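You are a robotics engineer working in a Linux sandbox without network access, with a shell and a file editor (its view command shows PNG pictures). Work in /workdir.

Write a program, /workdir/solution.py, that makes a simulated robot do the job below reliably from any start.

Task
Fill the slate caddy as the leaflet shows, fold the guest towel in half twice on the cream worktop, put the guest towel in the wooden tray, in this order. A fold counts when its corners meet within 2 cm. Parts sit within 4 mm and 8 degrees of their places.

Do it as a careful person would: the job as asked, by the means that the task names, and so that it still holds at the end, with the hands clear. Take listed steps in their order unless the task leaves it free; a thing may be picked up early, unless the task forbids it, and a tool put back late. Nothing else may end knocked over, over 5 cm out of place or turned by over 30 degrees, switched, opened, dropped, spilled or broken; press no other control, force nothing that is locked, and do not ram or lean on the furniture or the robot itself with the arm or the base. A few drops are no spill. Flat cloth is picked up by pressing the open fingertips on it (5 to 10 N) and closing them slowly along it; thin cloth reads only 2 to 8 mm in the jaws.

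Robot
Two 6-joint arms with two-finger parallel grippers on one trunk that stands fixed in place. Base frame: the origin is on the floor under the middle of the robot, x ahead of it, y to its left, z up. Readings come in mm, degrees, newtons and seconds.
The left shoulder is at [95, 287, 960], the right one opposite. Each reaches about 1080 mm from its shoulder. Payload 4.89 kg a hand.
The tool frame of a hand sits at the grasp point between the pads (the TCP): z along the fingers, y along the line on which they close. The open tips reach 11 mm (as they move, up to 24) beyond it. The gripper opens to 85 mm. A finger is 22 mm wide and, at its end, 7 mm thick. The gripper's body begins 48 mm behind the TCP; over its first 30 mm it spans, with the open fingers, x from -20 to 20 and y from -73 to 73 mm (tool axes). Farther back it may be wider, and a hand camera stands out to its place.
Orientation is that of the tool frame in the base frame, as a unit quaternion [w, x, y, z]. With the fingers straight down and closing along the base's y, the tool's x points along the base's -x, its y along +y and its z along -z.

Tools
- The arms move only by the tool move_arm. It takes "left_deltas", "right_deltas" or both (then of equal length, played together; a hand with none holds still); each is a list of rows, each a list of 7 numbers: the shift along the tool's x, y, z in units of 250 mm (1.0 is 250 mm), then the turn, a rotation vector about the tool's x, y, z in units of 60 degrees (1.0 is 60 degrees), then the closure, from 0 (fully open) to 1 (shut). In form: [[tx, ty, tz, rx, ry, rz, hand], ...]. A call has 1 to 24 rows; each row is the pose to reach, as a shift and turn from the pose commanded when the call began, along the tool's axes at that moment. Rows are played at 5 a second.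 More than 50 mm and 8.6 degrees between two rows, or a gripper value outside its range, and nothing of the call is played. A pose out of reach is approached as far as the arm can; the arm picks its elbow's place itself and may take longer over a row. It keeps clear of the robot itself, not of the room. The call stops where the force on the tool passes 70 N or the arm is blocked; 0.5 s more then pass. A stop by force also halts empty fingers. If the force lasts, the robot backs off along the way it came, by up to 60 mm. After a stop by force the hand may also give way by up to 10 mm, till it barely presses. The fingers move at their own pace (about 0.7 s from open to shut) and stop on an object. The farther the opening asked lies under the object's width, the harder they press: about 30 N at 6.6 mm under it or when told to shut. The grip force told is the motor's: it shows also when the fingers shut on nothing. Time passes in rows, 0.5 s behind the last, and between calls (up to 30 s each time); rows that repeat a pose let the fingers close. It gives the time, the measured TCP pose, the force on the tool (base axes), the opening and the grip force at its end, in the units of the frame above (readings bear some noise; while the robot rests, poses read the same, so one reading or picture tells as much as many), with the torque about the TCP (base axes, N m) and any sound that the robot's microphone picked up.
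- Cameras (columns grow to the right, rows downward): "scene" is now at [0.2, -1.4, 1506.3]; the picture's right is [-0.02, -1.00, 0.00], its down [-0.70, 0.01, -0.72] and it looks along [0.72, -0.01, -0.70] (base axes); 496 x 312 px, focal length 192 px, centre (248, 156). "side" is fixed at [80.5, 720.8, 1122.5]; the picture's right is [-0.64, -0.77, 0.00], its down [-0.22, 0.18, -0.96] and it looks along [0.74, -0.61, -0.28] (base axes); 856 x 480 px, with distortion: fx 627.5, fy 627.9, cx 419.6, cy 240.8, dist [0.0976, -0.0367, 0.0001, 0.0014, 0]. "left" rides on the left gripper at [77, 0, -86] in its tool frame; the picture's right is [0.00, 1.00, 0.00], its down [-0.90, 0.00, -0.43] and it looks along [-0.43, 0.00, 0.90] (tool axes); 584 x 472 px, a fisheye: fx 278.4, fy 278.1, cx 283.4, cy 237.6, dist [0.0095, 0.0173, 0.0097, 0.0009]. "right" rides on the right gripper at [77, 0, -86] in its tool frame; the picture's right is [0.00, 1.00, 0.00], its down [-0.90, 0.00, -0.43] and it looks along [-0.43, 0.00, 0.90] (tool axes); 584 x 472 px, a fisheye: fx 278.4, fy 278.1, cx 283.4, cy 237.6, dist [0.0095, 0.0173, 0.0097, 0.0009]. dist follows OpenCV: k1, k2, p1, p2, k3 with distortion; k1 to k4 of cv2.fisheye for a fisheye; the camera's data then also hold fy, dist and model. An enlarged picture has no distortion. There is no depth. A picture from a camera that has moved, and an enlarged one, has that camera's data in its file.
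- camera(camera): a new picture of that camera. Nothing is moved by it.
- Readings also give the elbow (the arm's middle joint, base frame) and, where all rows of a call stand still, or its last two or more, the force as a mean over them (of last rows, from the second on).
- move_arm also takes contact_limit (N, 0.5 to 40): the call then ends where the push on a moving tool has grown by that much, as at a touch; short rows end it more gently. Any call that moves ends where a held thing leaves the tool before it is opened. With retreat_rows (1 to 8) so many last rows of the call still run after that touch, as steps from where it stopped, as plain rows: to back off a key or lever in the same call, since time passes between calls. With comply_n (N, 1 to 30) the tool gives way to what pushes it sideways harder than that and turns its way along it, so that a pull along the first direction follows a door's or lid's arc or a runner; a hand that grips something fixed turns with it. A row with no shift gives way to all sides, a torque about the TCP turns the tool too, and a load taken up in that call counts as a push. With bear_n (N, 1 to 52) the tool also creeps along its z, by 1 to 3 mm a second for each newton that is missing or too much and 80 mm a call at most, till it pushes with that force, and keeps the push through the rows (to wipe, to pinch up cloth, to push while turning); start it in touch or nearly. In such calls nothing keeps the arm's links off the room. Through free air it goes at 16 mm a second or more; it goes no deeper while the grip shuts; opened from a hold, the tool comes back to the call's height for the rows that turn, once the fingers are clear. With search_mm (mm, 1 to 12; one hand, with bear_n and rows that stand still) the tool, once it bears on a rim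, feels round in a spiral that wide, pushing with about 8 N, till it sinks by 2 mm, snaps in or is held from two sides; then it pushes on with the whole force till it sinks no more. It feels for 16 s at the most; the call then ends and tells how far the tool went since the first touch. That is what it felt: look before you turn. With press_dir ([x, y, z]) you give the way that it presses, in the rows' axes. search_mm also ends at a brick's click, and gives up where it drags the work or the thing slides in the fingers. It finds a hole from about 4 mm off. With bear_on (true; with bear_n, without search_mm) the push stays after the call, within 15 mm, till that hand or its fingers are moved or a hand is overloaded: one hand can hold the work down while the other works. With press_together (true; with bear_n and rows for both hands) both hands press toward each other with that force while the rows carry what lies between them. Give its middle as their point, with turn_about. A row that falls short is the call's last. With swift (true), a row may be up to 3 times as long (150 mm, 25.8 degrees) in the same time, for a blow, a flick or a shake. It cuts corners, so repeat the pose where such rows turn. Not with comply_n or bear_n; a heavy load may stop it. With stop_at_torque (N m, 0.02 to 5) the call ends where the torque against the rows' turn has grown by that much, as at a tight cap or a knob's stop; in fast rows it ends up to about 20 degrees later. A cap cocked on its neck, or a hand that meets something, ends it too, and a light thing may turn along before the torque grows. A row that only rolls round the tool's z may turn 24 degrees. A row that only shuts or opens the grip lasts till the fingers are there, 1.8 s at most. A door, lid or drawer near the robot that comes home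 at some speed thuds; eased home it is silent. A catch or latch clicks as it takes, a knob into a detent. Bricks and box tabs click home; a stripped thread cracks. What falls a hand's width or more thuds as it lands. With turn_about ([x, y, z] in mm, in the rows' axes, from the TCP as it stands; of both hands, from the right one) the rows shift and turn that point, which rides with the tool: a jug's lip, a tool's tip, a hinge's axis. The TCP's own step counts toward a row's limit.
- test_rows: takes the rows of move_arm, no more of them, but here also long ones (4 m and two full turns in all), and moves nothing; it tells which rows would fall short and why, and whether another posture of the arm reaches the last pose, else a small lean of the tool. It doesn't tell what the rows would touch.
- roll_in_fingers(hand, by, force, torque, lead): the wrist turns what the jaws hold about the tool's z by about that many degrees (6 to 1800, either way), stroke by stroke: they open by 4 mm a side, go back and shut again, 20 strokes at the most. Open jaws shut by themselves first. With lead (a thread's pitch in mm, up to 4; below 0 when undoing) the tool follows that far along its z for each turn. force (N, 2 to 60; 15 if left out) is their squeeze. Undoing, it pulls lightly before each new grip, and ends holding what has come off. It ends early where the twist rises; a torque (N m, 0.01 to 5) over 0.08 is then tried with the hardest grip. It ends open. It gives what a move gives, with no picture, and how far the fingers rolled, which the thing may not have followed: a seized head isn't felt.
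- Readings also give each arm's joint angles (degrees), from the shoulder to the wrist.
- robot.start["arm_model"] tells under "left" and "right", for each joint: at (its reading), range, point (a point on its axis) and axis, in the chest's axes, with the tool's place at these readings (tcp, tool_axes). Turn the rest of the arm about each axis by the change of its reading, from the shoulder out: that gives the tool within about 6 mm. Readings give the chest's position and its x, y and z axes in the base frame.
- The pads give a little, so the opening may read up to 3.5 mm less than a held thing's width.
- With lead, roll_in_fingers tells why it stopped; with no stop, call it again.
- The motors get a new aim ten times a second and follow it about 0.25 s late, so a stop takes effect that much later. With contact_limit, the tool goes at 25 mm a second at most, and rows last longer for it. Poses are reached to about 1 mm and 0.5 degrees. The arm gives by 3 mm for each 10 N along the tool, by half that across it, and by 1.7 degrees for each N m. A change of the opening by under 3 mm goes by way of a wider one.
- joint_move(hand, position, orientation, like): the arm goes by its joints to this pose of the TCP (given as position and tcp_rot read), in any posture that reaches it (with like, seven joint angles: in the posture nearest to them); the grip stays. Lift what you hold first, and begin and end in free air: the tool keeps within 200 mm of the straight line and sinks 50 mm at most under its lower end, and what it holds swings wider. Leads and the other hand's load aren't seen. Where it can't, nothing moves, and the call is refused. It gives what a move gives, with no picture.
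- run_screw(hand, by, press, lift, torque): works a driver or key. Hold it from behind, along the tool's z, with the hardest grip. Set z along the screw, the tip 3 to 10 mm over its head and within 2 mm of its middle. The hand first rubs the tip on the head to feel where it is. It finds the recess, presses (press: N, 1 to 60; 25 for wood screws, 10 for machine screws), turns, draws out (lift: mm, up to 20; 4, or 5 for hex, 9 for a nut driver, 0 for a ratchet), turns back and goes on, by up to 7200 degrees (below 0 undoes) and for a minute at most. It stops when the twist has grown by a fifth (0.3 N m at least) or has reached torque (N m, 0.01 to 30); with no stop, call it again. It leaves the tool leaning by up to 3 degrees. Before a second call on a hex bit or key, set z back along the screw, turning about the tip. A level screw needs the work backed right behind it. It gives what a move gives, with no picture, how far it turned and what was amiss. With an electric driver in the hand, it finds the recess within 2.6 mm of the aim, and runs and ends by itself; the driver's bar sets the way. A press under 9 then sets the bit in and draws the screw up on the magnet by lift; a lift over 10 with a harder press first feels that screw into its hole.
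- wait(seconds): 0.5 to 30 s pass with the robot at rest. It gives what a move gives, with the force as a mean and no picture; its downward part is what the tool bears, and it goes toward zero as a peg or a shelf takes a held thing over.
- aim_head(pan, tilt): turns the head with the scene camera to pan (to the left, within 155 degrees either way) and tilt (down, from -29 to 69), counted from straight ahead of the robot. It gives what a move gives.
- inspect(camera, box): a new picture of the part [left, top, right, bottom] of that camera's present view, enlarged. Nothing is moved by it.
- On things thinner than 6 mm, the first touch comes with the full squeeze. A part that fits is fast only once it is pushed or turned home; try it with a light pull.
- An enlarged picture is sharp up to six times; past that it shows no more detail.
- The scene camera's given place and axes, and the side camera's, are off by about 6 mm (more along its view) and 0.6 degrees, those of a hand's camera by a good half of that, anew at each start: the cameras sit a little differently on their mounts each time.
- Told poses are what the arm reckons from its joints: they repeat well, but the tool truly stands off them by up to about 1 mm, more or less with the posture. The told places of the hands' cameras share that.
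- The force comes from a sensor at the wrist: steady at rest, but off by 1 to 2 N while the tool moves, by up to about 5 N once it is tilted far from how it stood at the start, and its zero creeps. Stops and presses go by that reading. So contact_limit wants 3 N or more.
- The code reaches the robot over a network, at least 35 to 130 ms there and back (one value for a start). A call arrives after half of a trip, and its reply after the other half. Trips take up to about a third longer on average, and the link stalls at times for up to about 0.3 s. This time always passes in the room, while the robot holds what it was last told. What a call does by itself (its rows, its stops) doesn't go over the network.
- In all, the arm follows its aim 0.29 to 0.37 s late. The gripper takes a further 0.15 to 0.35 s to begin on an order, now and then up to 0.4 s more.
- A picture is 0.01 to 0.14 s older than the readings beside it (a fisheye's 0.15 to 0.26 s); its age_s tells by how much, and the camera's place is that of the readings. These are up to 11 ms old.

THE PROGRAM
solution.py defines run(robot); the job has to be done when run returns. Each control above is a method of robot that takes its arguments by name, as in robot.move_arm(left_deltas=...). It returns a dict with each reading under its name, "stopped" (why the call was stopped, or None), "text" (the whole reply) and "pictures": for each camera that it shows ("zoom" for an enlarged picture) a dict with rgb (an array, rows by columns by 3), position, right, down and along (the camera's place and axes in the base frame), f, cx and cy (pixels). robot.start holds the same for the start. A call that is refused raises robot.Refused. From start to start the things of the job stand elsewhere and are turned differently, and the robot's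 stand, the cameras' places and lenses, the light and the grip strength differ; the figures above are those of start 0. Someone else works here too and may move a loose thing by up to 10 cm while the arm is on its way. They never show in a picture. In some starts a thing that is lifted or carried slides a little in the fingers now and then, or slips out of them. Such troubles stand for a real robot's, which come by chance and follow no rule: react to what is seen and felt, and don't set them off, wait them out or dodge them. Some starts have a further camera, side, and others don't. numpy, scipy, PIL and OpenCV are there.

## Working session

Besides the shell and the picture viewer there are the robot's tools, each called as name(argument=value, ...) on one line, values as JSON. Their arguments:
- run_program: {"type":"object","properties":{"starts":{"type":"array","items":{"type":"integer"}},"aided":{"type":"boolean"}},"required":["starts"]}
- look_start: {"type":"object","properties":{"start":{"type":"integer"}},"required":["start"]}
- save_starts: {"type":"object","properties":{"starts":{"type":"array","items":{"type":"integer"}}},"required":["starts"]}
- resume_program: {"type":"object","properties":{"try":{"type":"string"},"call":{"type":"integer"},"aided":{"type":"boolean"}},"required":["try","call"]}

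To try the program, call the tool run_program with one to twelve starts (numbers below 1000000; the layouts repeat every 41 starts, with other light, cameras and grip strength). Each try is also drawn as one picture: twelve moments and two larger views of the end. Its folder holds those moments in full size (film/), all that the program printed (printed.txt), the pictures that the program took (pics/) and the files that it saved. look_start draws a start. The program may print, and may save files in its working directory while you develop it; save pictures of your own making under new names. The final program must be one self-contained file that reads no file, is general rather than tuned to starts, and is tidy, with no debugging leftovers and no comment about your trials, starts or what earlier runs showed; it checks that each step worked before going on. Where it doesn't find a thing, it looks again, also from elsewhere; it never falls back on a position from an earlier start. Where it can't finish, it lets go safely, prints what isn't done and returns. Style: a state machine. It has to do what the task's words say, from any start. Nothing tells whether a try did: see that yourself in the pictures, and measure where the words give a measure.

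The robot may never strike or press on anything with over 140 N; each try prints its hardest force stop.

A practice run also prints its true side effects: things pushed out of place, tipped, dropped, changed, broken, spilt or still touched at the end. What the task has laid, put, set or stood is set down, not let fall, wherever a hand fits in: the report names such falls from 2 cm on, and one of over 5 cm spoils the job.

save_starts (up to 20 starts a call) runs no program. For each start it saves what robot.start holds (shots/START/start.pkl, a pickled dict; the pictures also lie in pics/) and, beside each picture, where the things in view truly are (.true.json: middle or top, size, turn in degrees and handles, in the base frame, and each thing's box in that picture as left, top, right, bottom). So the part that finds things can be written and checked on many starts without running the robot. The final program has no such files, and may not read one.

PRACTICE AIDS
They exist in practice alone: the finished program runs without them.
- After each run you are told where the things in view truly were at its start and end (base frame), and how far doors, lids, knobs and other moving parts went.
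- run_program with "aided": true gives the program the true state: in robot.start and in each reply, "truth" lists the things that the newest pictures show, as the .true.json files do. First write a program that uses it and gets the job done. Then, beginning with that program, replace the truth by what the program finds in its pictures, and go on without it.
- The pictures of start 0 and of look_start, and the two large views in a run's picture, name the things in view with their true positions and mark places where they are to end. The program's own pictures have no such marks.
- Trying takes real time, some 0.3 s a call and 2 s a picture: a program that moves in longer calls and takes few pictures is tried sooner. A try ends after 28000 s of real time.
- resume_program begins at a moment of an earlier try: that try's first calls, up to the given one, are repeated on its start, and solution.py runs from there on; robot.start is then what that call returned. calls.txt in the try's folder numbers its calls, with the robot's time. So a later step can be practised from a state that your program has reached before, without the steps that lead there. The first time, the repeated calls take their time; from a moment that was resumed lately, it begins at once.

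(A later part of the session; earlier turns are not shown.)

```bash
cd /workdir; cat dev/h_spread.py
```

```text
# ----------------------------------------------------------------------------
# States: picking the towel up and taking its next corner in the air
# ----------------------------------------------------------------------------

HANG_Z = 1255.0
WATCH_WAYS, WATCH_HEIGHTS = (10.0, 42.0, 74.0, 105.0), (HANG_Z - 90, HANG_Z - 220)
TWO_LAYERS = 7.0
OTHER = {"left": "right", "right": "left"}


class Hanging(Filling):
    """One hand lets the towel hang from a corner, and the other takes the next corner along the short edge."""

    holder, flap = "right", None
    tried_spots, misses = (), 0

    @property
    def front(self):
        return self.worktop.front

    @property
    def free_strip(self):
        """The right and the left bound of the bare worktop between the tray and the caddy."""
        corners = np.array([(-0.5, -0.5, 0), (-0.5, 0.5, 0), (0.5, -0.5, 0), (0.5, 0.5, 0)])
        return (self.tray.world(corners * self.tray.size)[:, 1].max(),
                self.caddy.world(corners * self.caddy.size)[:, 1].min())

    @property
    def fold_y(self):
        right, left = self.free_strip
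        return min(right + TOWEL_WIDTH / 2 + 45, (right + left) / 2)

    def has_cloth(self, *hands):
        return all(self.arms.aim[hand].gap == 0 and self.arms.width(hand) > 1.2 for hand in hands)

    def move(self, goals, **options):
        stopped = self.arms.move(goals, **options)
        if stopped:
            raise Trouble(stopped)

    def set_gap(self, gap, *hands):
        self.arms.move({hand: self.arms.aim[hand].but(gap=gap) for hand in hands})

    def pinch(self, hand, pose, press, rows, drift=0.0):
        """Presses the open fingers on the cloth under the pose and shuts them along it; a drift keeps one in place."""
        arms = self.arms
        arms.move({hand: pose.lifted(TABLE_Z + 8)}, contact_limit=4)
        arms.move({hand: arms.aim[hand].moved(drift).but(gap=0)}, rows=rows, bear_n=press,
                  press_dir=(arms.aim[hand].R.T @ -UP).tolist())
        S.st('pinch') #dev

    def pinch_pose(self, spot, closing):
        """The nearer hand, and its pose over this spot of cloth with the fingers closing along this way."""
        hand = "right" if dist(spot, ARM_BASE["right"][:2]) < 50 + dist(spot, ARM_BASE["left"][:2]) else "left"
        pose = Pose(at(spot, TABLE_Z + 10), unwound(hand, spot, bearing(closing) - 90, 180), gap=50)
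        return hand, within_reach(hand, pose).lifted(805)

    def tip_pose(self, tip):
        return self.pinch_pose((tip.p + 14 * tip.inward)[:2], across(tip.inward))

    def is_free(self, pose):
        points = hand_points(pose.lifted(TABLE_Z + 24))
        return pose.p[0] > self.front + 10 and all(thing.room(points).min() > 3 for thing in self.things())

    def pinch_up(self, hand, pose):
        """Pinches the cloth under the pose and lifts it a little. Returns whether it is held."""
        now = self.arms.aim[hand]
        pose = pose.but(yaw=now.yaw + wrap(pose.yaw - now.yaw, 180))
        self.move({hand: [pose.lifted(850), pose]})
        self.pinch(hand, pose, 7, 3)
        self.move({hand: self.arms.aim[hand].moved(UP * 40)}, step=20)
        if not self.has_cloth(hand):
            self.set_gap(50, hand)
            return False
        self.take_up(hand)
        return True

    def take_up(self, hand):
        """Notes that this hand has begun to lift the towel."""
        self.holder, self.folds, self.stowed, self.tried_spots, self.misses = hand, 0, False, (), 0

    def was_tried(self, spot):
        return any(dist(spot[:2], other[:2]) < 30 for other in self.tried_spots)

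    def pick_towel(self):
        """Pinches the towel at a sharp, free tip that is far from its bulk and in easy reach."""
        view = self.overlook()
        outline = lying_outline(view, TABLE_Z + 10)
        S.keep('heap',view); S.tw('heap') #dev
        tips = [outline.tip(index, 30) for index in outline.tips(30, 135)]
        tips = [tip for tip in tips if self.is_free(self.tip_pose(tip)[1]) and not self.was_tried(tip.p)]
        if not tips:
            return self.pull_towel_out
        bulk = outline.points.mean(axis=0)
        tip = max(tips, key=lambda tip: dist(tip.p, bulk) - max(tip.angle, 85) - dist(tip.p, ARM_BASE["right"]) / 4)
        hand, pose = self.tip_pose(tip)
        self.travel({hand: within_reach(hand, pose.lifted(880))})
        view = self.eyes.hand(hand)
        outline = lying_outline(view, TABLE_Z + 10)
        S.keep('heap close',view) #dev
        close = min((outline.tip(index, 30) for index in outline.tips(30, 150)),
                    key=lambda other: dist(other.p, tip.p), default=None)
        note('tip',tip.p,tip.angle,close and (close.p,close.angle),'nearest true',min(dist(c[:2],(close or tip).p[:2]) for c in S.own())) #dev
        self.tried_spots += (tip.p,)
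        if close is None or dist(close.p, tip.p) > 35 or self.tip_pose(close)[0] != hand:
            return self.pick_towel
        return self.raise_towel if self.pinch_up(*self.tip_pose(close)) else self.pick_towel

    def pull_towel_out(self):
        """Takes a towel that offers no free corner by its middle, to lay it out anew."""
        view = self.overlook()
        flat = lying_outline(view, TABLE_Z + 15).flat.astype(np.float32)
        S.keep('heap',view); S.tw('to pull out') #dev
        (x0, y0), (x1, y1) = flat.min(axis=0), flat.max(axis=0)
        spots = sorted(np.mgrid[max(x0, self.front + 25):x1:12, y0:y1:12].reshape(2, -1).T,
                       key=lambda spot: -cv2.pointPolygonTest(flat, spot.tolist(), True))
        for spot in spots[:60]:
            hand, pose = self.pinch_pose(spot, heading(90))
            in_tray = np.all(np.abs(self.tray.own(pose.p)[:2]) < self.tray.size[:2] / 2 - 45)
            if (in_tray or self.is_free(pose)) and not self.was_tried(spot):
                self.tried_spots += (spot,)
                self.travel({hand: within_reach(hand, pose.lifted(880))})
                return self.drop_towel if self.pinch_up(hand, pose) else self.pull_towel_out
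        self.tried_spots = ()
        raise Trouble("the towel cannot be pinched where it lies")

    def hanging_pose(self, hand, yaw):
        right, left = self.free_strip
        p = np.array([self.front + 75, min(left - 90, 20 if hand == "left" else max(right + 60, -150)), HANG_Z])
        return within_reach(hand, Pose(p, outward(hand, p), gap=0)).but(yaw=yaw)

    def raise_towel(self):
        hand, now = self.holder, self.arms.aim[self.holder]
        top = self.hanging_pose(hand, now.yaw)
        self.move({hand: [within_reach(hand, now.toward(top, 0.5).lifted(1030)), top]}, step=35)
        return self.seek_flap

    def go_round(self, pose, **options):
        """Takes the free hand to the pose on an arc round the hanging towel."""
        free, axis = OTHER[self.holder], self.arms.aim[self.holder].p[:2]
        now = self.arms.aim[free]
        steps = int(abs(pose.yaw - now.yaw) / 36) + 1
        way = [now.toward(pose, k / steps) for k in range(1, steps)]
        way = [step.but(p=at(axis + 200 * unit(step.p[:2] - axis), step.p[2])) for step in way]
        self.move({free: way + [pose]}, **options)

    def watch_corners(self, way, z):
        """Looks level at the hanging towel. Returns the camera's place and the side corners, once they are at rest."""
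        free, top = OTHER[self.holder], self.arms.aim[self.holder].p
        ahead = heading(way * INWARD[free])
        self.go_round(Pose(at(top[:2] - 190 * ahead, z), way * INWARD[free], 68 * ahead), hold=2)
        before = []
        for _ in range(4):
            view = self.eyes.hand(free)
            corners = side_corners(hanging_outline(view, top), top)
            S.keep('hang',view); S.nb(self,view,corners,way) #dev
            if not corners or any(dist(a.p, b.p) < 4 for a in corners for b in before):
                break
            before = corners
            self.arms.wait(0.5)
        return view.origin, corners

    def sight_flap(self, first_way, deepest):
        """Goes round the towel till views from two heights show the corner next to the held one, and returns it."""
        top = self.arms.aim[self.holder].p
        for way in sorted(WATCH_WAYS, key=lambda way: abs(way - first_way)):
            first, second = sorted(WATCH_HEIGHTS, key=lambda z: abs(z - self.arms.aim[OTHER[self.holder]].p[2]))
            eye, corners = self.watch_corners(way, first)
            if corners:
                other_eye, others = self.watch_corners(way, second)
                flaps = [Flap((eye, other_eye), (a, b)) for a in corners for b in others]
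                for f in flaps: note('   flap',f.p-top,'d',dist(f.p,top),'doubt',f.doubt,'dir',bearing(f.edge),'slope',np.degrees(np.arcsin(f.edge[2])),'err',S.near(f.p)) #dev
                flaps = [flap for flap in flaps if flap.fits_under(top, deepest)]
                if flaps:
                    return max(flaps, key=lambda flap: flap.p[2])
        return None

    def flap_pose(self, flap):
        """The free hand's pose with its fingers round the flap, or None if the flap is turned too far from it."""
        free, direction = OTHER[self.holder], bearing(flap.edge)
        gap = np.interp(dist(flap.p[:2], self.arms.aim[self.holder].p[:2]), (50, 70), (32, 46))
        for way in sorted(np.arange(0, 106, 5) * INWARD[free], key=lambda way: abs(wrap(way - direction))):
            pose = Pose(flap.p + 12 * UP, way, 66 * heading(way), gap)
            pose = pose.backed(-2).moved(10 * pose.R[:, 1] * (pose.R[:, 1] @ flap.edge))
            if abs(wrap(way - direction)) < 30 and reachable(free, pose, pose.backed(90)):
                return pose
        return None

    def turn_towel(self, turns):
        """Turns the hanging towel gently by the first of these angles that the wrist allows, and returns that angle."""
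        hand, now = self.holder, self.arms.aim[self.holder]
        angle = next(angle for angle in (*turns, 0.0) if reachable(hand, now.but(yaw=now.yaw + angle), spare=0.0))
        shares = (1 - np.cos(np.linspace(0, np.pi, min(int(abs(angle) / 4.5) + 4, 25))[1:])) / 2
        self.arms.play({hand: [now.but(yaw=now.yaw + share * angle) for share in shares]})
        return angle

    def seek_flap(self):
        """Turns the towel till the next corner stands out toward the free hand."""
        side, way, blanks = INWARD[OTHER[self.holder]], WATCH_WAYS[0], 0
        for _ in range(6):
            if blanks == 3 or not self.has_cloth(self.holder):
                break
            self.flap = self.sight_flap(way, 320 if blanks else 268)
            if self.flap is None:
                blanks += 1
                self.turn_towel((65.0, -150.0))
                way = side * self.arms.aim[OTHER[self.holder]].yaw
            elif self.flap_pose(self.flap):
                return self.take_flap
            else:
                direction = bearing(self.flap.edge)
                turns = [side * aim - direction + lap for aim in (25, 90) for lap in (-360, 0, 360)]
                way = (side * (direction + self.turn_towel(sorted(turns, key=abs))) + 110) % 180 - 20
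        return self.drop_towel

    def take_flap(self):
        """Closes the free hand on the flap, and makes sure that it holds no more than that."""
        free, pose = OTHER[self.holder], self.flap_pose(self.flap)
        self.go_round(pose.backed(90))
        self.move({free: pose}, step=30)
        self.set_gap(0, free)
        S.snap(); note('TAKE way',pose.yaw,'w',self.arms.width(free),'corner in tool',S.near(self.arms.aim[free].p,self.arms.aim[free].R)) #dev
        if not self.has_cloth(free) or self.arms.width(free) > TWO_LAYERS:
            self.move({free: [pose, pose.backed(100)]}, step=30)
            self.misses += 1
            if self.misses > 1:
                return self.drop_towel
            self.turn_towel((150.0, -150.0))
            return self.seek_flap
        self.holder = free
        return self.untwist_towel

    def drop_towel(self):
        """Draws the hanging towel in over the worktop's edge, so that its lowest corner trails flat, and lays it down."""
        arms = self.arms
        holding = [hand for hand in (self.holder, OTHER[self.holder]) if self.has_cloth(hand)][:1]
        for hand in HANDS:
            if hand not in holding:
                self.set_gap(46, hand)
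                self.park(hand)
        for hand in holding:
            self.holder, (right, left) = hand, self.free_strip
            first, last = (right + 130, left - 120) if hand == "right" else (left - 140, right + 110)

            def pose(x, y, z):
                return within_reach(hand, Pose([self.front + x, y, z], outward(hand, (self.front + x, y)), gap=0))

            lifted = within_reach(hand, arms.aim[hand].lifted(max(arms.aim[hand].p[2], 1000)))
            self.move({hand: [lifted, pose(-70, first, HANG_Z)]}, step=30, hold=6)
            top = arms.aim[hand].p
            view = self.eyes.zoom(top - 250 * UP, 900)
            length = np.clip(top[2] - hanging_outline(view, top).points[:, 2].min(), 260, 490)
            note('drop length',length,'true',top[2]-S.own()[:,2].min()); S.keep('drop',view) #dev
            height, pull = TABLE_Z + length - 125, 110 + 0.27 * length
            self.move({hand: [pose(-70, first, height), pose(pull, first, height),
                              pose(pull + 5, last, (height + 770) / 2), pose(180, last, 790)]}, step=25)
            self.set_gap(60, hand)
        self.folds = self.misses = 0
        return self.examine_towel


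# ----------------------------------------------------------------------------
# States: laying the towel flat and taking it up by a short edge
# ----------------------------------------------------------------------------

SPREAD_Z = 1190.0
HEM_OVERHANG = 22.0


class Spreading(Hanging):
    """Corners are slid over the worktop's front edge, where the fingers can clamp them without rolling them."""

    hem = None

    def spread_pose(self, hand, p, twist=90.0):
        """The pose at which the hand holds its corner with the towel hanging across the robot's view."""
        middle = outward(hand, p)
        return within_reach(hand, Pose(p, np.clip(twist * INWARD[hand], middle - 162, middle + 162), gap=0))

    def abreast(self, span, x=60.0, z=SPREAD_Z, twist=90.0):
        """Both hands' poses so far apart, x beyond the worktop's edge; the twist is that of the older grip."""
        return {hand: self.spread_pose(hand, [self.front + x, self.fold_y - span / 2 * INWARD[hand], z],
                                       90.0 if hand == self.holder else twist) for hand in HANDS}

    @property
    def span(self):
        return dist(self.arms.aim["left"].p, self.arms.aim["right"].p)

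    def draw_taut(self, slack, twist=90.0):
        """Draws the held edge taut from this span on. Returns the towel's widths, from the top down."""
        self.move(self.abreast(slack, twist=twist), step=25, hold=3)
        for hand, span in zip(HANDS, (slack + 45, 370)):
            if self.arms.move({hand: self.abreast(span, twist=twist)[hand]}, contact_limit=3):
                break
        S.st('stretched %.0f'%self.span) #dev
        if not self.has_cloth(*HANDS):
            raise Trouble("the towel slipped from the fingers")
        self.move(self.abreast(self.span - 6, twist=twist), step=15, hold=5)
        top = np.array([self.front + 60, self.fold_y, SPREAD_Z])
        view = self.eyes.zoom(top - 150 * UP, 720)
        S.keep('spread',view); S.tw('spread'); note('true ears',[S.near(self.arms.aim[h].p,self.arms.aim[h].R) for h in HANDS]) #dev
        points = hanging_outline(view, top, heading(0)).points
        levels = [points[abs(SPREAD_Z - depth - points[:, 2]) < 8, 1] for depth in range(45, 350, 50)]
        note('widths',twist,[np.ptp(l) if len(l) else 0 for l in levels]) #dev
        return np.array([np.ptp(level) if len(level) else 0.0 for level in levels])

    def untwist_towel(self):
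        """Finds the twist of the older grip at which the towel hangs widest, and lays it down so."""
        widths = {}
        for twist in (90.0, 180.0, -90.0, -180.0):
            widths[twist] = self.draw_taut(175, twist)[2:].mean()
            if widths[twist] > 248:
                break
            self.move(self.abreast(165, twist=twist), step=25)
        else:
            twist = max(widths, key=widths.get)
            self.draw_taut(175, twist)
        return self.lay_flat(twist)

    def lay_flat(self, twist=90.0):
        """Draws the towel in over the worktop's edge with both hands and lets it go."""
        span = self.span
        self.move(self.abreast(span, -35, SPREAD_Z, twist), step=15, hold=5)
        way = [self.abreast(span, x, z, twist) for x, z in ((-35, 1060), (80, 1060), (265, 985), (305, 800))]
        self.move({hand: [poses[hand] for poses in way] for hand in HANDS}, step=22, hold=1)
        self.set_gap(50, *HANDS)
        self.misses = 0
        return self.examine_towel

    def see_front(self, y):
        """The outline of the towel near the worktop's front edge."""
        view = self.eyes.zoom(np.array([self.front + 90, y, TABLE_Z]), 620)
        S.keep('lying',view); S.tw('lying') #dev
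        return lying_outline(view, TABLE_Z + 3)

    def examine_towel(self):
        """Goes on from as far as the towel has been folded or laid out."""
        if self.folds:
            return self.check_fold
        corners = self.see_front(lying_outline(self.overlook(), TABLE_Z).flat[:, 1].mean()).flat_corners()
        note('flat corners',[(c.p[:2],c.angle,bearing(c.inward),S.near(c.p)) for c in corners]) #dev
        for pair in permutations(corners, 2):
            if is_hem(*pair) and self.misses < 3:
                self.hem = {hand: corner.p[:2] for hand, corner in zip(HANDS, pair)}
                return self.slide_hem
        return self.pick_towel

    def slide(self, middle, away, goal, inset):
        """Presses open fingers on the cloth so far in from an edge's middle, and slides that to the goal, square."""
        spot = middle + inset * away
        hand = min(HANDS, key=lambda hand: dist(spot, ARM_BASE[hand][:2]))
        pose = within_reach(hand, Pose(at(spot, 795), bearing(away)))
        self.travel({hand: pose})
        self.arms.move({hand: pose.lifted(TABLE_Z + 5)}, contact_limit=5)
        now, shift = self.arms.aim[hand], goal + (inset, 0) - spot
        self.move({hand: now.moved(at(shift + 4 * unit(shift), 0)).but(yaw=0)}, step=12, rows=3, hold=1, bear_n=6,
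                  press_dir=(now.R.T @ -UP).tolist())
        S.st('slid') #dev
        self.move({hand: self.arms.aim[hand].moved(UP * 40)}, step=20)

    def overhang(self, seen):
        """How far a corner is beyond the worktop's edge; as it droops, it seems farther out than it is."""
        beyond = self.front - seen[0]
        return min(beyond, 0.8 * beyond)

    def slide_hem(self):
        """Slides the short edge over the worktop's edge, and checks that both corners overhang enough."""
        left, right = (np.array([self.front - self.overhang(p), p[1]]) for p in self.hem.values())
        self.slide((left + right) / 2, across(unit(right - left)), np.array([self.front - HEM_OVERHANG, self.fold_y]), 80)
        self.misses += 1
        self.park()
        outline = self.see_front(self.fold_y)
        corners = [outline.corner_near((self.front - 25, self.fold_y - TOWEL_WIDTH / 2 * INWARD[hand]), 40) for hand in HANDS]
        note('hem',[c and (c.p[:2],c.angle,self.overhang(c.p),S.near(c.p)) for c in corners]) #dev
        if None in corners or abs(dist(*(corner.p for corner in corners)) - TOWEL_WIDTH) > 14 or self.misses > 3:
            return self.examine_towel
        self.hem = {hand: corner.p[:2] for hand, corner in zip(HANDS, corners)}
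        return self.clamp_hem if all(17 < self.overhang(p) < 30 for p in self.hem.values()) else self.slide_hem

    def reach_in(self, poses):
        """Brings open fingers from the front round what overhangs the worktop's edge."""
        before = {hand: within_reach(hand, pose.moved([-40, 0, 0])) for hand, pose in poses.items()}
        self.move({hand: [within_reach(hand, pose.lifted(880)), pose] for hand, pose in before.items()})
        if self.arms.move(poses, contact_limit=8):
            note('clamp touched',[self.arms.aim[h].p-p.p for h,p in poses.items()]) #dev
            self.move({hand: self.arms.aim[hand].moved([-3, 0, 0]) for hand in poses})

    def clamp_hem(self):
        """The lower fingers lift the drooping corners and stay there while the upper ones come down on them."""
        aim = self.arms.aim
        self.travel({hand: READY[hand].but(gap=56) for hand in HANDS})
        self.reach_in({hand: Pose([self.front - max(3, self.overhang(p) - 18), p[1] + 14 * INWARD[hand], TABLE_Z + 12],
                                  90 * INWARD[hand], (55, 0), 56) for hand, p in self.hem.items()})
        self.move({hand: [aim[hand].moved(UP * 24), aim[hand].moved([-20, 0, 4]).but(gap=0)] for hand in HANDS},
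                  rows=4, hold=4)
        S.snap(); S.st('clamp'); note('clamped',[S.near(aim[h].p,aim[h].R) for h in HANDS]) #dev
        if not self.has_cloth(*HANDS):
            return self.put_towel_down
        self.take_up("left")
        way = (((0, 0, 30), 52), ((50, 0, 120), 25), ((110, 0, 240), 0))
        self.move({hand: [within_reach(hand, aim[hand].moved(shift).but(lean=(lean, 0))) for shift, lean in way]
                   for hand in HANDS}, step=25)
        return self.stretch_towel

    def stretch_towel(self):
        """Checks that the towel hangs flat from its short edge."""
        widths = self.draw_taut(220)
        if self.span < 225 or np.abs(widths - TOWEL_WIDTH).max() > 16:
            return self.lay_flat
        return self.lay_towel
```

```bash
cd /workdir; cat dev/h_cloth.py; cat dev/x_log.py; ls runs/045_start19; grep -n -i "short\|reach\|clear" runs/045_start19/calls.txt | head -5 | cut -c1-600
```

```text
# ----------------------------------------------------------------------------
# Seeing the towel
# ----------------------------------------------------------------------------

TOWEL_WIDTH = 272.0
LEVEL = np.eye(3)[:2]


def cloth_pixels(view):
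    """The pixels that show the towel; bluish grey counts only beside its full colour."""
    tinted = view.coloured("towel")
    core = tinted & (view.tints[..., :2] @ unit(TINTS["towel"]) > 0.37)
    return grown(tinted & grown(grown(core, -1), 3), 1)


def straight_line(points):
    """The middle and the direction, from first to last, of a line through these points, and their scatter about it."""
    middle = points.mean(axis=0)
    _, spreads, axes = np.linalg.svd(points - middle, full_matrices=False)
    return middle, axes[0] * np.sign(axes[0] @ (points[-1] - points[0])), spreads[1] / np.sqrt(len(points))


def crossing(first, second):
    """Where two lines meet; each is given by a point and a direction."""
    steps = np.linalg.lstsq(np.column_stack([first[1], -second[1]]), second[0] - first[0], rcond=None)[0]
    return first[0] + steps[0] * first[1]


class Corner:
    """A point of an outline with the two edges that leave it, and how far each runs straight."""

    def __init__(self, p, edges, lengths):
        self.p, self.edges, self.lengths = p, np.array(edges), np.array(lengths)

    @property
    def angle(self):
        return np.degrees(np.arccos(np.clip(self.edges[0] @ self.edges[1], -1, 1)))

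    @property
    def inward(self):
        return unit(self.edges.sum(axis=0))


class Outline:
    """The outline of the largest patch of a mask, as it falls on a plane; it has a point for each mm."""

    def __init__(self, view, mask, origin, axes):
        self.eye, self.origin, self.axes = view.origin, np.array(origin, float), np.array(axes)
        contours, _ = cv2.findContours(mask.astype(np.uint8), cv2.RETR_EXTERNAL, cv2.CHAIN_APPROX_NONE)
        pixels = max(contours, key=cv2.contourArea, default=np.zeros((1, 1, 2)))[:, 0].astype(float)
        if len(pixels) < 100:
            raise Trouble("the towel is not in view")
        rays, normal = view.rays(ndimage.gaussian_filter1d(pixels, 1.0, axis=0, mode="wrap")), np.cross(*self.axes)
        depths = np.clip((self.origin - self.eye) @ normal / (rays @ normal), 50, 2000)
        flat = (self.eye + rays * depths[:, None] - self.origin) @ self.axes.T
        self.area = cv2.contourArea(flat.astype(np.float32), oriented=True)
        flat, self.area = flat[::1 if self.area > 0 else -1], abs(self.area)
        lengths = np.cumsum(np.linalg.norm(flat - np.roll(flat, 1, axis=0), axis=1))
        self.flat = np.column_stack([np.interp(np.arange(lengths[-1]), lengths, values, period=lengths[-1])
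                                     for values in flat.T])
        self.points = self.origin + self.flat @ self.axes
        self.clear = view.shows(view.project(self.points), 5.0) & ~hidden(view, self.points, None, ())

    def run(self, index, first, last):
        """The indices from first to last, counted along the outline from this index."""
        return (index + np.arange(first, last, np.sign(last - first))) % len(self.flat)

    def tips(self, scale, widest):
        """The indices at which the outline, taken at this scale, is pointed, with an angle under widest."""
        ahead, behind = (np.roll(self.flat, shift, axis=0) - self.flat for shift in (-scale, scale))
        angles = np.degrees(np.arctan2(behind[:, 1], behind[:, 0]) - np.arctan2(ahead[:, 1], ahead[:, 0])) % 360
        sharpest = ndimage.minimum_filter1d(angles, 2 * scale + 1, mode="wrap")
        return [index for index in np.flatnonzero((angles == sharpest) & (angles < widest)) if self.clear[index]]

    def tip(self, index, scale):
        """The outline's point at this index with the chords that leave it."""
        ends = self.points[(index + np.array([scale, -scale])) % len(self.flat)]
        return Corner(self.points[index], [unit(end - self.points[index]) for end in ends], (scale, scale))

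    def corner(self, index, longest):
        """Where the straight stretches on both sides of a tip meet."""
        lines = []
        for way in (1, -1):
            for length in range(longest, 10, -4):
                run = self.run(index, 3 * way, length * way)
                middle, edge, scatter = straight_line(self.flat[run])
                if scatter < 0.6 and self.clear[run].all():
                    break
            lines.append((middle, edge, length))
        _, edges, lengths = map(np.array, zip(*lines))
        p = crossing(*lines)
        p = p if dist(p, self.flat[index]) < 6 else self.flat[index]
        return Corner(self.origin + p @ self.axes, edges @ self.axes, lengths)

    def flat_corners(self):
        """The square corners with long straight edges."""
        corners = [self.corner(index, 44) for index in self.tips(20, 125)]
        return [corner for corner in corners if 76 < corner.angle < 108 and corner.lengths.min() > 30]

    def corner_near(self, xy, reach, longest=44):
        """The square corner that is nearest to this place, or None."""
        corners = [self.corner(index, longest) for index in self.tips(20, 125)]
        return min((corner for corner in corners if dist(corner.p[:2], xy) < reach),
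                   key=lambda corner: dist(corner.p[:2], xy), default=None)


def lying_outline(view, z):
    return Outline(view, cloth_pixels(view) & view.past_arms(80.0), UP * z, LEVEL)


def is_hem(left, right):
    """Whether a short edge runs straight between these corners and faces the robot."""
    along = unit(left.p - right.p)
    return (abs(dist(left.p, right.p) - TOWEL_WIDTH - 3) < 14 and along[1] > 0.75
            and min((right.edges @ along).max(), (left.edges @ -along).max()) > 0.97
            and min(left.inward[0], right.inward[0]) > 0)


def hanging_outline(view, top, facing=None):
    """The outline on an upright plane through top, which faces the camera unless another way is given."""
    facing = unit((top - view.origin)[:2]) if facing is None else facing
    mask = cloth_pixels(view)
    labels, _ = ndimage.label(mask)
    pixels = view.project(top + np.mgrid[-40:41:10, -40:41:10, -300:-100:10].reshape(3, -1).T)
    seen = view.sample(pixels[view.shows(pixels)].round(), labels.astype(np.float32)).astype(int)
    return Outline(view, mask & (labels == np.bincount(seen[seen > 0], minlength=1).argmax()), top,
                   [at(across(facing), 0), UP])


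class Flap:
    """A corner that stands out from the hanging towel: its place p and the direction of its lower edge."""

    def __init__(self, eyes, corners):
        rays = [unit(corner.p - eye) for eye, corner in zip(eyes, corners)]
        steps = np.linalg.lstsq(np.column_stack([rays[0], -rays[1]]), eyes[1] - eyes[0], rcond=None)[0]
        ends = [eye + step * ray for eye, step, ray in zip(eyes, steps, rays)]
        self.p, self.doubt = np.mean(ends, axis=0), dist(*ends)
        lower = [min(corner.edges, key=lambda edge: edge[2]) for corner in corners]
        edge = np.cross(*(np.cross(ray, edge) for ray, edge in zip(rays, lower)))
        self.edge = unit(edge * (edge @ lower[0]))

    def fits_under(self, top, deepest):
        """Whether it hangs far enough under top for the hands to draw the cloth taut, and no deeper than this."""
        depth, aside = top[2] - self.p[2], dist(top[:2], self.p[:2])
        return self.doubt < 10 and 185 < depth < deepest and aside < 150 and self.edge[2] > -0.68


def side_corners(outline, top):
    """The sharp corners at the sides of the hanging towel, about as far below its top as its short edge is long."""
    corners = []
    for index in outline.tips(12, 135):
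        corner = outline.corner(index, 28)
        low, high = np.argsort(corner.edges[:, 2])
        if (120 < top[2] - corner.p[2] < 330 and corner.angle < 122 and corner.edges[high, 2] > 0.6
                and -0.8 < corner.edges[low, 2] < 0.4 and corner.lengths[low] > 12):
            corners.append(corner)
    return corners

import time, pickle, builtins, traceback
_LOG=open('log.txt','a')
def _f(v):
    if isinstance(v,(float,np.floating)): return f'{v:.2f}' if abs(v)<10 else f'{v:.1f}'
    if isinstance(v,(np.ndarray,list,tuple)): return '['+' '.join(_f(x) for x in v)+']'
    return str(v)
def note(*a): builtins.print(f"[{S.n} {S.r['t']:.0f}s]",*map(_f,a),file=_LOG,flush=True)
TN={'caddy':'slate caddy','tray':'wooden tray','soap':'guest soap'}
class Spy:
    def __init__(s,robot):
        s._r=robot; s.start=robot.start; s.Refused=robot.Refused; s.truth={}; s._note(robot.start); s.n=0; s.t0=time.time(); s.k=0; s.last=None
    def _note(s,r):
        for t in r.get('truth') or []: s.truth[t['name']]=t
        if 'left_position' in r: s.r=r
        return r
    def __getattr__(s,k):
        f=getattr(s._r,k)
        def g(**a):
            r=s._note(f(**a)); s.n+=1
            if r.get('stopped') and 'changed by as much' not in r['stopped']: note('  STOP',r['stopped'][:200])
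            if 'ound' in r.get('text','') and 'sound' in r: note('  SOUND',r.get('sound'))
            return r
        return g
    def err(s,t):
        T=t.name!='tray' and s.truth.get(TN.get(t.name,t.name)) or s.truth.get('mini '+t.name)
        if t.p is None: return 'none'
        if not T: return '@'+_f(t.middle)+('' if t.standing else ' lying')
        return 'e'+_f(t.middle-T['centre']+[0,0,-0.5*(t.size[2]%2 and isinstance(t,Bottle))])+('' if isinstance(t,Bottle) else f" y{wrap(bearing(t.R[:,1])-T['yaw'],180):.1f}")+(f" TILT{T['tilt']}" if T['tilt'] else '')+('' if t.standing else ' lying')
    def keep(s,tag,v,yes=True):
        if not yes: return
        s.k+=1
        d={k:x for k,x in vars(v).items() if k in('rgb','told_origin','told_axes','focal','middle','fisheye','size','area')}
        pickle.dump(dict(tag=tag,view=d,error=v.camera.error,white=v.camera.white,screens=[(x.p,x.radii) for x in v.screens],truth=dict(s.truth),n=s.n,
            aim={h:vars(s.job.arms.measured(h)) for h in HANDS},things={t.name:(t.p,t.R) for t in s.job.things()}),open(f'v{s.k:03d}.pkl','wb'))
    def first(s,J,state): return state if s.start.get('t',1)<0.01 else restore(J)
    def enter(s,J,name):
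        note('STATE',name); snapshot(J,name)
        return name in STOP or s.r['t']>T_MAX
    def own(s): return np.array(s.truth['guest towel']['own_corners']) if 'guest towel' in s.truth else np.zeros((4,3))
    def st(s,tag=''):
        r=s.r; note(tag,*[f"{h[0]} {np.round(r[h+'_position']).astype(int).tolist()} F{r[h+'_force']} w{r[h+'_grip_width']}" for h in HANDS])
    def tw(s,tag=''):
        if 'guest towel' not in s.truth: return
        t=s.truth['guest towel']; note('    towel',tag,np.array(t['own_corners']).astype(int).tolist(),'open',t['lies_open'],'top',t['top_z'])
    def snap(s):
        if s.truth: s.camera(camera='scene')
    def near(s,p,R=np.eye(3)):
        C=s.own(); k=np.argmin(np.linalg.norm(C-p,axis=1)); return f"c{k}"+_f(np.round((C[k]-p)@R).astype(int))
    def nb(s,J,view,corners,way):
        H=J.arms.aim[J.holder]; C=s.own(); k=np.argmin(np.linalg.norm(C-H.p,axis=1)); B=C[3-k]; d=B-H.p
        e=[np.linalg.norm(np.cross(unit(c.p-view.origin),B-view.origin)) for c in corners]
        note(f'  look yaw {H.yaw:.0f}/{way:.0f} holds c{k}@{dist(C[k],H.p):.0f} B r{np.hypot(*d[:2]):.0f} az{bearing(d):.0f} dz{d[2]:.0f}',*[f"{'B' if x<15 else 'x'}(e{x:.0f} d{H.p[2]-c.p[2]:.0f} a{c.angle:.0f} s{np.degrees(np.arcsin(c.edges[:,2].min())):.0f})" for x,c in zip(e,corners)])
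def _plain(v):
    if isinstance(v,Thing): return ('T',v.name)
    if isinstance(v,(Pose,Grip,Flap,Sheet,Corner)): return ('O',type(v).__name__,{k:_plain(x) for k,x in vars(v).items()})
    if isinstance(v,dict): return ('D',{k:_plain(x) for k,x in v.items()})
    if isinstance(v,list): return ('L',[_plain(x) for x in v])
    if isinstance(v,tuple): return ('U',[_plain(x) for x in v])
    if callable(v): return ('M',v.__name__)
    return ('V',v)
def _unplain(J,v,T):
    k=v[0]
    if k=='T': return T[v[1]]
    if k=='O':
        c=globals()[v[1]]; o=c.__new__(c); vars(o).update({a:_unplain(J,x,T) for a,x in v[2].items()}); return o
    if k=='D': return {a:_unplain(J,x,T) for a,x in v[1].items()}
    if k=='L': return [_unplain(J,x,T) for x in v[1]]
    if k=='U': return tuple(_unplain(J,x,T) for x in v[1])
    if k=='M': return getattr(J,v[1])
    return v[1]
def snapshot(J,name):
    d=dict(state=name,n=S.n,t=S.r['t'],pos=[S.r[h+'_position'] for h in HANDS],truth=S.truth,
        attrs={k:_plain(v) for k,v in vars(J).items() if k not in('robot','arms','eyes') and not callable(v)},aim=_plain(J.arms.aim),
        things={t.name:(t.p,t.R) for t in (J.caddy,J.tray,J.leaflet,J.worktop,*J.parts)},upset=[t.name for t in J.parts if t.upset],
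        cams={k:(c.error,c.white) for k,c in J.eyes.cameras.items()},area=J.eyes.area)
    pickle.dump(d,open(f'snap_{S.n:04d}.pkl','wb'))
def restore(J):
    import glob
    J.arms.wait(0.5); r=S.r; pos=np.array([r[h+'_position'] for h in HANDS]); best=None
    for f in glob.glob('/workdir/runs/*/snap_*.pkl'):
        d=pickle.load(open(f,'rb')); e=np.abs(pos-d['pos']).sum()+abs(r['t']-0.7-d['t'])
        if best is None or e<best[0]: best=(e,f,d)
    e,f,d=best; S.n=d['n']+1; S.truth=d['truth']; note('RESUME',f,e,d['state'])
    T={t.name:t for t in (J.caddy,J.tray,J.leaflet,J.worktop,*J.parts)}
    for n,(p,R) in d['things'].items(): T[n].p,T[n].R=p,R
    for n in d.get('upset',[]): T[n].upset=True
    for k,v in d['attrs'].items(): setattr(J,k,_unplain(J,v,T))
    for k,(e,w) in d['cams'].items(): J.eyes.cameras[k].error,J.eyes.cameras[k].white=e,w
    J.eyes.area=d['area']; J.arms.aim=_unplain(J,d['aim'],T)
    if J.seated: J.settle_seated()
    J.eyes.wide=J.eyes.view('scene',S.camera(camera='scene')['pictures']['scene'])
    return getattr(J,d['state'])
calls.txt
film
film.png
log.txt
pics
printed.txt
snap_0000.pkl
snap_0006.pkl
snap_0018.pkl
snap_0023.pkl
snap_0030.pkl
snap_0031.pkl
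snap_0036.pkl
snap_0040.pkl
snap_0047.pkl
snap_0048.pkl
snap_0053.pkl
snap_0057.pkl
snap_0064.pkl
snap_0065.pkl
snap_0070.pkl
snap_0074.pkl
snap_0081.pkl
snap_0082.pkl
snap_0087.pkl
snap_0091.pkl
snap_0098.pkl
snap_0099.pkl
snap_0104.pkl
snap_0108.pkl
snap_0115.pkl
snap_0116.pkl
snap_0121.pkl
snap_0125.pkl
snap_0129.pkl
snap_0134.pkl
snap_0144.pkl
snap_0145.pkl
snap_0173.pkl
snap_0181.pkl
snap_0187.pkl
snap_0197.pkl
snap_0198.pkl
snap_0226.pkl
snap_0230.pkl
snap_0258.pkl
snap_0264.pkl
snap_0270.pkl
snap_0276.pkl
snap_0281.pkl
snap_0284.pkl
snap_0288.pkl
snap_0294.pkl
snap_0298.pkl
snap_0303.pkl
snap_0316.pkl
snap_0318.pkl
snap_0320.pkl
snap_0322.pkl
snap_0324.pkl
snap_0326.pkl
snap_0328.pkl
snap_0330.pkl
snap_0332.pkl
snap_0334.pkl
snap_0336.pkl
snap_0338.pkl
snap_0340.pkl
solution.py
v001.pkl
v002.pkl
v003.pkl
v004.pkl
v005.pkl
v006.pkl
v007.pkl
v008.pkl
v009.pkl
v010.pkl
v011.pkl
v012.pkl
v013.pkl
v014.pkl
v015.pkl
v016.pkl
v017.pkl
v018.pkl
v019.pkl
v020.pkl
v021.pkl
v022.pkl
v023.pkl
v024.pkl
v025.pkl
v026.pkl
v027.pkl
v028.pkl
v029.pkl
v030.pkl
v031.pkl
v032.pkl
v033.pkl
v034.pkl
v035.pkl
v036.pkl
v037.pkl
v038.pkl
v039.pkl
v040.pkl
v041.pkl
v042.pkl
v043.pkl
v044.pkl
v045.pkl
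v046.pkl
v047.pkl
v048.pkl
v049.pkl
v050.pkl
v051.pkl
v052.pkl
v053.pkl
v054.pkl
v055.pkl
v056.pkl
v057.pkl
v058.pkl
v059.pkl
v060.pkl
v061.pkl
v062.pkl
v063.pkl
v064.pkl
```

```bash
cd /workdir; sed -n 312,320p runs/045_start19/calls.txt | cut -c1-400; echo; sed -n 243,248p runs/045_start49/calls.txt | cut -c1-400; echo; sed -n 275,281p runs/045_start41/calls.txt | cut -c1-400; head -c 1500 runs/045_start19/printed.txt; cat dev/f_grip.py | head -140
```

```text
312 527.0 s inspect
313 531.0 s move_arm
314 531.0 s inspect
315 532.3 s move_arm
316 533.2 s move_arm
317 534.8 s move_arm
318 535.7 s move_arm
319 536.6 s move_arm
320 537.5 s move_arm

243 433.0 s move_arm
244 433.1 s inspect
245 436.2 s move_arm
246 437.8 s move_arm
247 438.7 s move_arm
248 439.6 s move_arm

275 405.8 s move_arm
276 405.9 s camera
277 407.6 s move_arm
278 409.2 s move_arm
279 410.1 s move_arm
280 411.0 s move_arm
281 412.0 s move_arm
fold_across: an arm fell short of its pose
put_towel_down: an arm fell short of its pose
put_towel_down: an arm fell short of its pose
put_towel_down: an arm fell short of its pose
put_towel_down: an arm fell short of its pose
put_towel_down: an arm fell short of its pose
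put_towel_down: an arm fell short of its pose
put_towel_down: an arm fell short of its pose
put_towel_down: an arm fell short of its pose
put_towel_down: an arm fell short of its pose
put_towel_down: an arm fell short of its pose
put_towel_down: an arm fell short of its pose
put_towel_down: an arm fell short of its pose
The hands could not be cleared: an arm fell short of its pose
Not done: the towel is not in the tray.


# ----------------------------------------------------------------------------
# Choosing how to hold a part
# ----------------------------------------------------------------------------

HOVER = 85.0
TRAVEL_Z = 925.0
DRAG = 30.0


def hand_points(pose):
    """Points on the outside of the fingers, the gripper's body and its camera."""
    half, tip = pose.gap / 2, tip_length(pose.gap)
    points = [(a * wide, side * (half + b * thick), tip - back)
              for back, wide, thick in ((0, 11, 7), (13, 11, 8), (26, 11, 10), (37, 11, 17), (45, 14, 25), (54, 14, 32))
              for a in (-1, 0, 1) for b in (0, 0.5, 1) for side in (-1, 1)]
    points += [(x, y * wide, z) for x in (-18, 18) for y in np.linspace(-1, 1, 7)
               for z, wide in ((-48, half + 33), (-65, half / 2 + 50), (-88, 67))]
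    points += [(*(42 * heading(angle)), z) for angle in range(0, 360, 30) for z in (-90, -130, -170)]
    points += [CAMERA_ON_HAND + (x, y, z) for x in (-20, 0, 20) for y in (-20, 0, 20) for z in (-20, 8)]
    return np.array(points) @ pose.R.T + pose.p


def room_for(hand, pose, things):
    """The least distance from the hand and the wrist to these things."""
    points, (middles, radii) = hand_points(pose), limbs(hand, pose)
    points, radii = np.vstack([points, middles[-30:]]), np.r_[np.zeros(len(points)), radii[-30:] + 12]
    return min((thing.room(points) - radii).min() for thing in things)


class Grip:
    """How a part lies in the hand: its foot p and its axes R in the tool's frame.

    The TCP is so high up the part and so far aside of its axis; flat means that the pads lie on its wide faces.
    """

    def __init__(self, part, height, aside, pitch, flat):
        self.R = (spin(90 * flat) @ turn([0, pitch, 0]) @ FINGERS_DOWN).T
        self.p = -self.R @ spin(90 * flat) @ (np.sign(pitch) * aside, 0, height)
        self.width, self.centred = part.size[0 if flat else 1], part.R[2, 2] > 0.9999 and not flat
        self.slid, self.side, self.first_marks = 0.0, None, None

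    def hand_pose(self, hand, p, R):
        """The pose at which the hand holds the part with its foot at p and with the axes R."""
        tool = R @ self.R.T
        pose = Pose.from_matrix(p - tool @ self.p, tool, min(self.width + 17, FULL_OPENING))
        return pose.but(yaw=unwound(hand, pose.p, pose.yaw))

    def carry(self, part, pose):
        part.p, part.R = pose.p + pose.R @ self.p, pose.R @ self.R

    def marks(self, view, pose, slid):
        """How the brightness changes up the side of the part that faces the hand's camera, had it slid so far."""
        points = pose.p + (self.side - slid * self.R[:, 2]) @ pose.R.T
        return unit(np.diff(np.log(view.sample(view.project(points)).sum(axis=2) + 30), axis=1).ravel())

    def note_marks(self, part, view, pose):
        facing = unit(at(self.R[0], 0))
        depth = 0.9 * part.RADIUS if isinstance(part, Bottle) else np.abs(facing) @ part.size / 2
        aside, height = np.mgrid[-0.3 * self.width:0.3 * self.width:0.7, 20:part.size[2] - 4:0.7][..., None]
        self.side = self.p + (depth * facing + aside * self.R[1] + height * UP) @ self.R.T
        self.first_marks = self.marks(view, pose, 0.0)

    def follow_slide(self, view, pose):
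        """Finds how far the part's print has slid along the fingers since it was gripped."""
        score, slid = max((self.first_marks @ self.marks(view, pose, slid), slid) for slid in np.arange(-3, 20, 0.25))
        note("  marks",score,slid) #dev
        if score > 0.6 and abs(slid - self.slid) > 1.6:
            self.p, self.slid = self.p - (slid - self.slid) * self.R[:, 2], slid


def like_places(part, p, R):
    """The places (foot and axes) at which the part looks as it does at this one."""
    if not isinstance(part, Bottle):
        return [(p, R), (p, R @ spin(180))]
    twists = range(0, 360, 15) if R[2, 2] > 0.99 else bearing(R[2]) + np.array([0, 180])
    return [(p, R @ spin(twist)) for twist in twists]


def best_place(hand, grip, places, things, margin=2.0):
    """Of these places for the part, the one at which the hand is most at ease: (cost, place)."""
    best = (np.inf, None)
    for place in places:
        pose = grip.hand_pose(hand, *place)
        cost = pose.slant / 8 + (abs(pose.yaw - outward(hand, pose.p)) / 100) ** 2
        way = [pose.moved(UP * rise) for rise in (0, 15, 35, HOVER)]
        if (cost < best[0] and abs(pose.R[2, 1]) < 0.6 and pose.slant < 66 and reachable(hand, *way)
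                and hand_points(pose)[:, 2].min() > TABLE_Z + 4):
            room = min(room_for(hand, step, things) for step in way[:3])
            cost += max(0.0, 9 - room) ** 2 / 8
            if room > margin and cost < best[0]:
                best = (cost, place)
    return best


def grips(part):
    """The grips to try, each after the least that it costs."""
    sides = (False,) if isinstance(part, Bottle) else (False, True)
    if part.standing:
        heights = {min(part.size[2] - 8, 56.0): 0.0, min(part.size[2] - 16, 48.0): 0.5}
        return [(abs(pitch) / 8, extra, Grip(part, height, 0.0, pitch, flat))
                for pitch in sorted(range(-65, 66, 5), key=abs) for height, extra in heights.items() for flat in sides]
    aside = 30.5 - part.half_thickness
    return [(0.0, abs(off) / 12, Grip(part, part.size[2] / 2 + 9 * heading(pitch)[0] + off, aside, pitch, flat))
            for pitch in range(-145, 146, 10) for off in (0, 9, -9) for flat in sides if abs(pitch) > 20]


def plan_grip(hand, part, goals, things, margin, centred):
    """The best grip that takes the part to one of the goals, with the hand's pose to take it; or None."""
    best, lowest = None, np.inf
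    for least, extra, grip in grips(part):
        if least + extra < lowest and (grip.centred or not centred):
            here, place = best_place(hand, grip, like_places(part, part.p, part.R), things, margin)
            there = best_place(hand, grip, goals, things)[0] if here + extra < lowest else np.inf
            if here + there + extra < lowest:
                best, lowest = (grip, grip.hand_pose(hand, *place)), here + there + extra
    return best


def plan_drag(hand, part, things, room_at):
    """The hand's pose on top of a part that cannot be gripped, and the shift that draws the part into the open."""
    hull = part.world(np.mgrid[-0.5:0.51:1, -0.5:0.51:1, 0:1.1:0.25].reshape(3, -1).T * part.size)
    ways = sorted((at(heading(angle), 0) for angle in range(0, 360, 15)),
                  key=lambda way: -sum(room_at(hull + step * way).min() for step in (8, 24, 48)))
    spot = part.world(UP * min(part.size[2] / 2, 33.0))
    top = spot + UP * (part.half_thickness + tip_length(20))
    yaws = [unwound(hand, top, bearing(part.R[:, 2]) + 90 + off + flip) for off in (0, 25, -25, 50, -50) for flip in (0, 180)]
    for way, yaw in product(ways[:6], [yaw for yaw in yaws if abs(yaw - outward(hand, top)) < 140]):
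        pose = within_reach(hand, Pose(top - 7 * way, yaw, gap=20), spare=20.0)
        steps = [pose, pose.moved(DRAG * way), pose.moved(UP * HOVER)]
        if reachable(hand, *steps, spare=0.0) and min(room_for(hand, step, things) for step in steps) > 2:
            return pose, DRAG * way
    return None, None
```

```bash
cd /workdir; sed -n 1,150p dev/g_caddy.py
```

```text
# ----------------------------------------------------------------------------
# States: surveying the worktop and filling the caddy
# ----------------------------------------------------------------------------

PARK = {"left": Pose([300, 740, 1060], 50), "right": Pose([330, -660, 1060], -30)}
READY = {"left": Pose([540, 300, 1060]), "right": Pose([540, -300, 1060])}
FILLER = "left"


class Scene:
    """What is known of the things, and the means to learn more and to move."""

    def __init__(self, robot):
        self.robot, self.arms = robot, Arms(robot)
        self.eyes = Eyes(robot, self.arms)
        self.caddy, self.tray, self.leaflet, self.worktop = Caddy(), Tray(), Leaflet(), Worktop()
        self.parts = [Thing("dental kit", (18, 30, 85), 0.5), Thing("soap", (24, 46, 60), 1.5),
                      *map(Bottle, ("shower gel", "lotion", "conditioner", "shampoo"))]
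        self.seated = []
        self.cloth = np.zeros((1, 3))
        self.surveyed, self.folds, self.stowed = False, 0, False

    def things(self, *but):
        """The rigid things whose places are known."""
        return [thing for thing in (self.caddy, self.tray, self.leaflet, *self.parts)
                if thing.p is not None and thing not in but]

    def seat(self, part):
        """Where the part's foot belongs."""
        return self.caddy.world(self.caddy.seat(self.parts.index(part)))

    def settle_seated(self):
        self.caddy.fill({self.parts.index(part): part for part in self.seated})
        for part in self.seated:
            part.p, part.R = self.seat(part), self.caddy.R

    def track_caddy(self, views):
        """Seeks the caddy in views that show most of it."""
        trust = track(views, self.caddy, self.things(*self.seated))
        self.settle_seated()
        note('track caddy',trust,S.err(self.caddy)) #dev
        return trust > SURE

    def follow_caddy(self, view):
        """Measures the caddy in a close view. Returns whether it is still about where it was."""
        before = self.caddy.p, self.caddy.R
        trust = follow([view], self.caddy, self.things(*self.seated), least=0.1)
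        note(' caddy',trust,'moved',dist(before[0],self.caddy.p),S.err(self.caddy)) #dev
        there = trust > (0.65 if dist(before[0], self.caddy.p) < 1.5 else 0.88)
        if not there:
            self.caddy.p, self.caddy.R = before
        self.settle_seated()
        return there

    def travel(self, goals, z=TRAVEL_Z, **options):
        """Moves hands to their goals over the tops of the things, and lets them come to rest."""
        ways = {}
        for hand, goal in goals.items():
            now = self.arms.aim[hand]
            ways[hand] = [within_reach(hand, pose.lifted(max(pose.p[2], z))) for pose in (now, goal)] + [goal]
        stopped = self.arms.move(ways, hold=2, **options)
        if stopped:
            raise Trouble(stopped)

    def park(self, *hands):
        """Takes the hands out of the head's view; one that slants first backs off and rights itself."""
        for hand in hands or HANDS:
            now = self.arms.aim[hand]
            if now.slant > 45:
                way = [within_reach(hand, now.backed(45).lifted(max(z, now.backed(45).p[2]))) for z in (0, 880)]
                self.arms.move({hand: way + [READY[hand].but(gap=now.gap)]}, step=30)
        self.travel({hand: PARK[hand].but(gap=self.arms.aim[hand].gap) for hand in hands or HANDS}, z=1000)


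class Survey(Scene):
    def overlook(self):
        """Looks over the whole worktop with the head and finds the caddy and the tray again. Returns the view."""
        self.park()
        view = self.eyes.worktop()
        S.keep('stock',view) #dev
        track([view], self.tray, self.things())
        if not self.track_caddy([view]):
            self.look_around(self.caddy)
            self.settle_seated()
            self.park()
        return view

    def survey(self):
        """Finds the caddy and the tray with the head."""
        self.park()
        self.eyes.aim_head(pan=0, tilt=42)
        view = self.eyes.worktop()
        self.eyes.area = worktop_area(view)
        for thing in (self.caddy, self.tray):
            trust = find([view], thing, self.things())
            note('coarse',thing.name,trust,S.err(thing)) #dev
            if trust < 0.35:
                thing.p = None
                self.look_around(thing)
        return self.calibrate_hands

    def look_around(self, thing):
        """Seeks a thing with the hands' cameras, from one place after another."""
        for hand, x, y, yaw in (("left", 760, 480, 0), ("left", 760, 220, 0), ("right", 760, -60, 0),
                                ("right", 760, -360, 0), ("left", 800, 330, 70), ("left", 800, 400, -70)):
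            self.park(*(other for other in HANDS if other != hand))
            self.travel({hand: within_reach(hand, Pose([x, y, 1000], yaw))})
            before = thing.p, thing.R
            view = self.eyes.hand(hand)
            trust = find([view], thing, self.things())
            note('look_around',thing.name,trust,S.err(thing)); S.keep('around '+thing.name,view) #dev
            if trust > SURE:
                return
            thing.p, thing.R = before
        thing.p, thing.upset = None, not thing.large
        raise Trouble(f"the {thing.name} is nowhere to be seen")

    def calibrate_hands(self):
        """Learns how each hand's camera sits from several views of the caddy or the tray."""
        targets = {"left": self.caddy, "right": self.tray}
        views = {hand: [] for hand in HANDS}
        for dx, dy, z, yaw in ((-10, 0, 1000, 0), (-20, -30, 910, -80), (-10, 0, 930, 0), (-20, 30, 910, 80)):
            self.travel({hand: within_reach(hand, Pose(at(thing.middle[:2] + (dx, dy), z), yaw))
                         for hand, thing in targets.items()}, z=z)
            for hand, thing in targets.items():
                views[hand].append(self.eyes.hand(hand))
                if len(views[hand]) == 1:
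                    find(views[hand], thing, self.things())
        for hand, thing in targets.items():
            camera, slide = self.eyes.cameras[hand], slider(thing)

            def place(x):
                slide(x[:3])
                camera.error = x[3:]

            _, matches = fit([(view, thing) for view in views[hand]], place, [4, 4, 1] + [4] * 3 + [0.4] * 3,
                          (12, 7, 4, 2, 1.5, 1.5))
            note('cal',hand,camera.error,[m.support() for m in matches],S.err(thing)) #dev
            if min(match.support() for match in matches) < LIKELY:
                camera.error = np.zeros(6)
                return self.survey
        self.measure_front(views["left"][:1] + views["right"])
        return self.calibrate_head

    def measure_front(self, views):
        """Finds the worktop's front edge, which shows against the floor from above."""
        def support(x):
            self.worktop.put_front(x)
```

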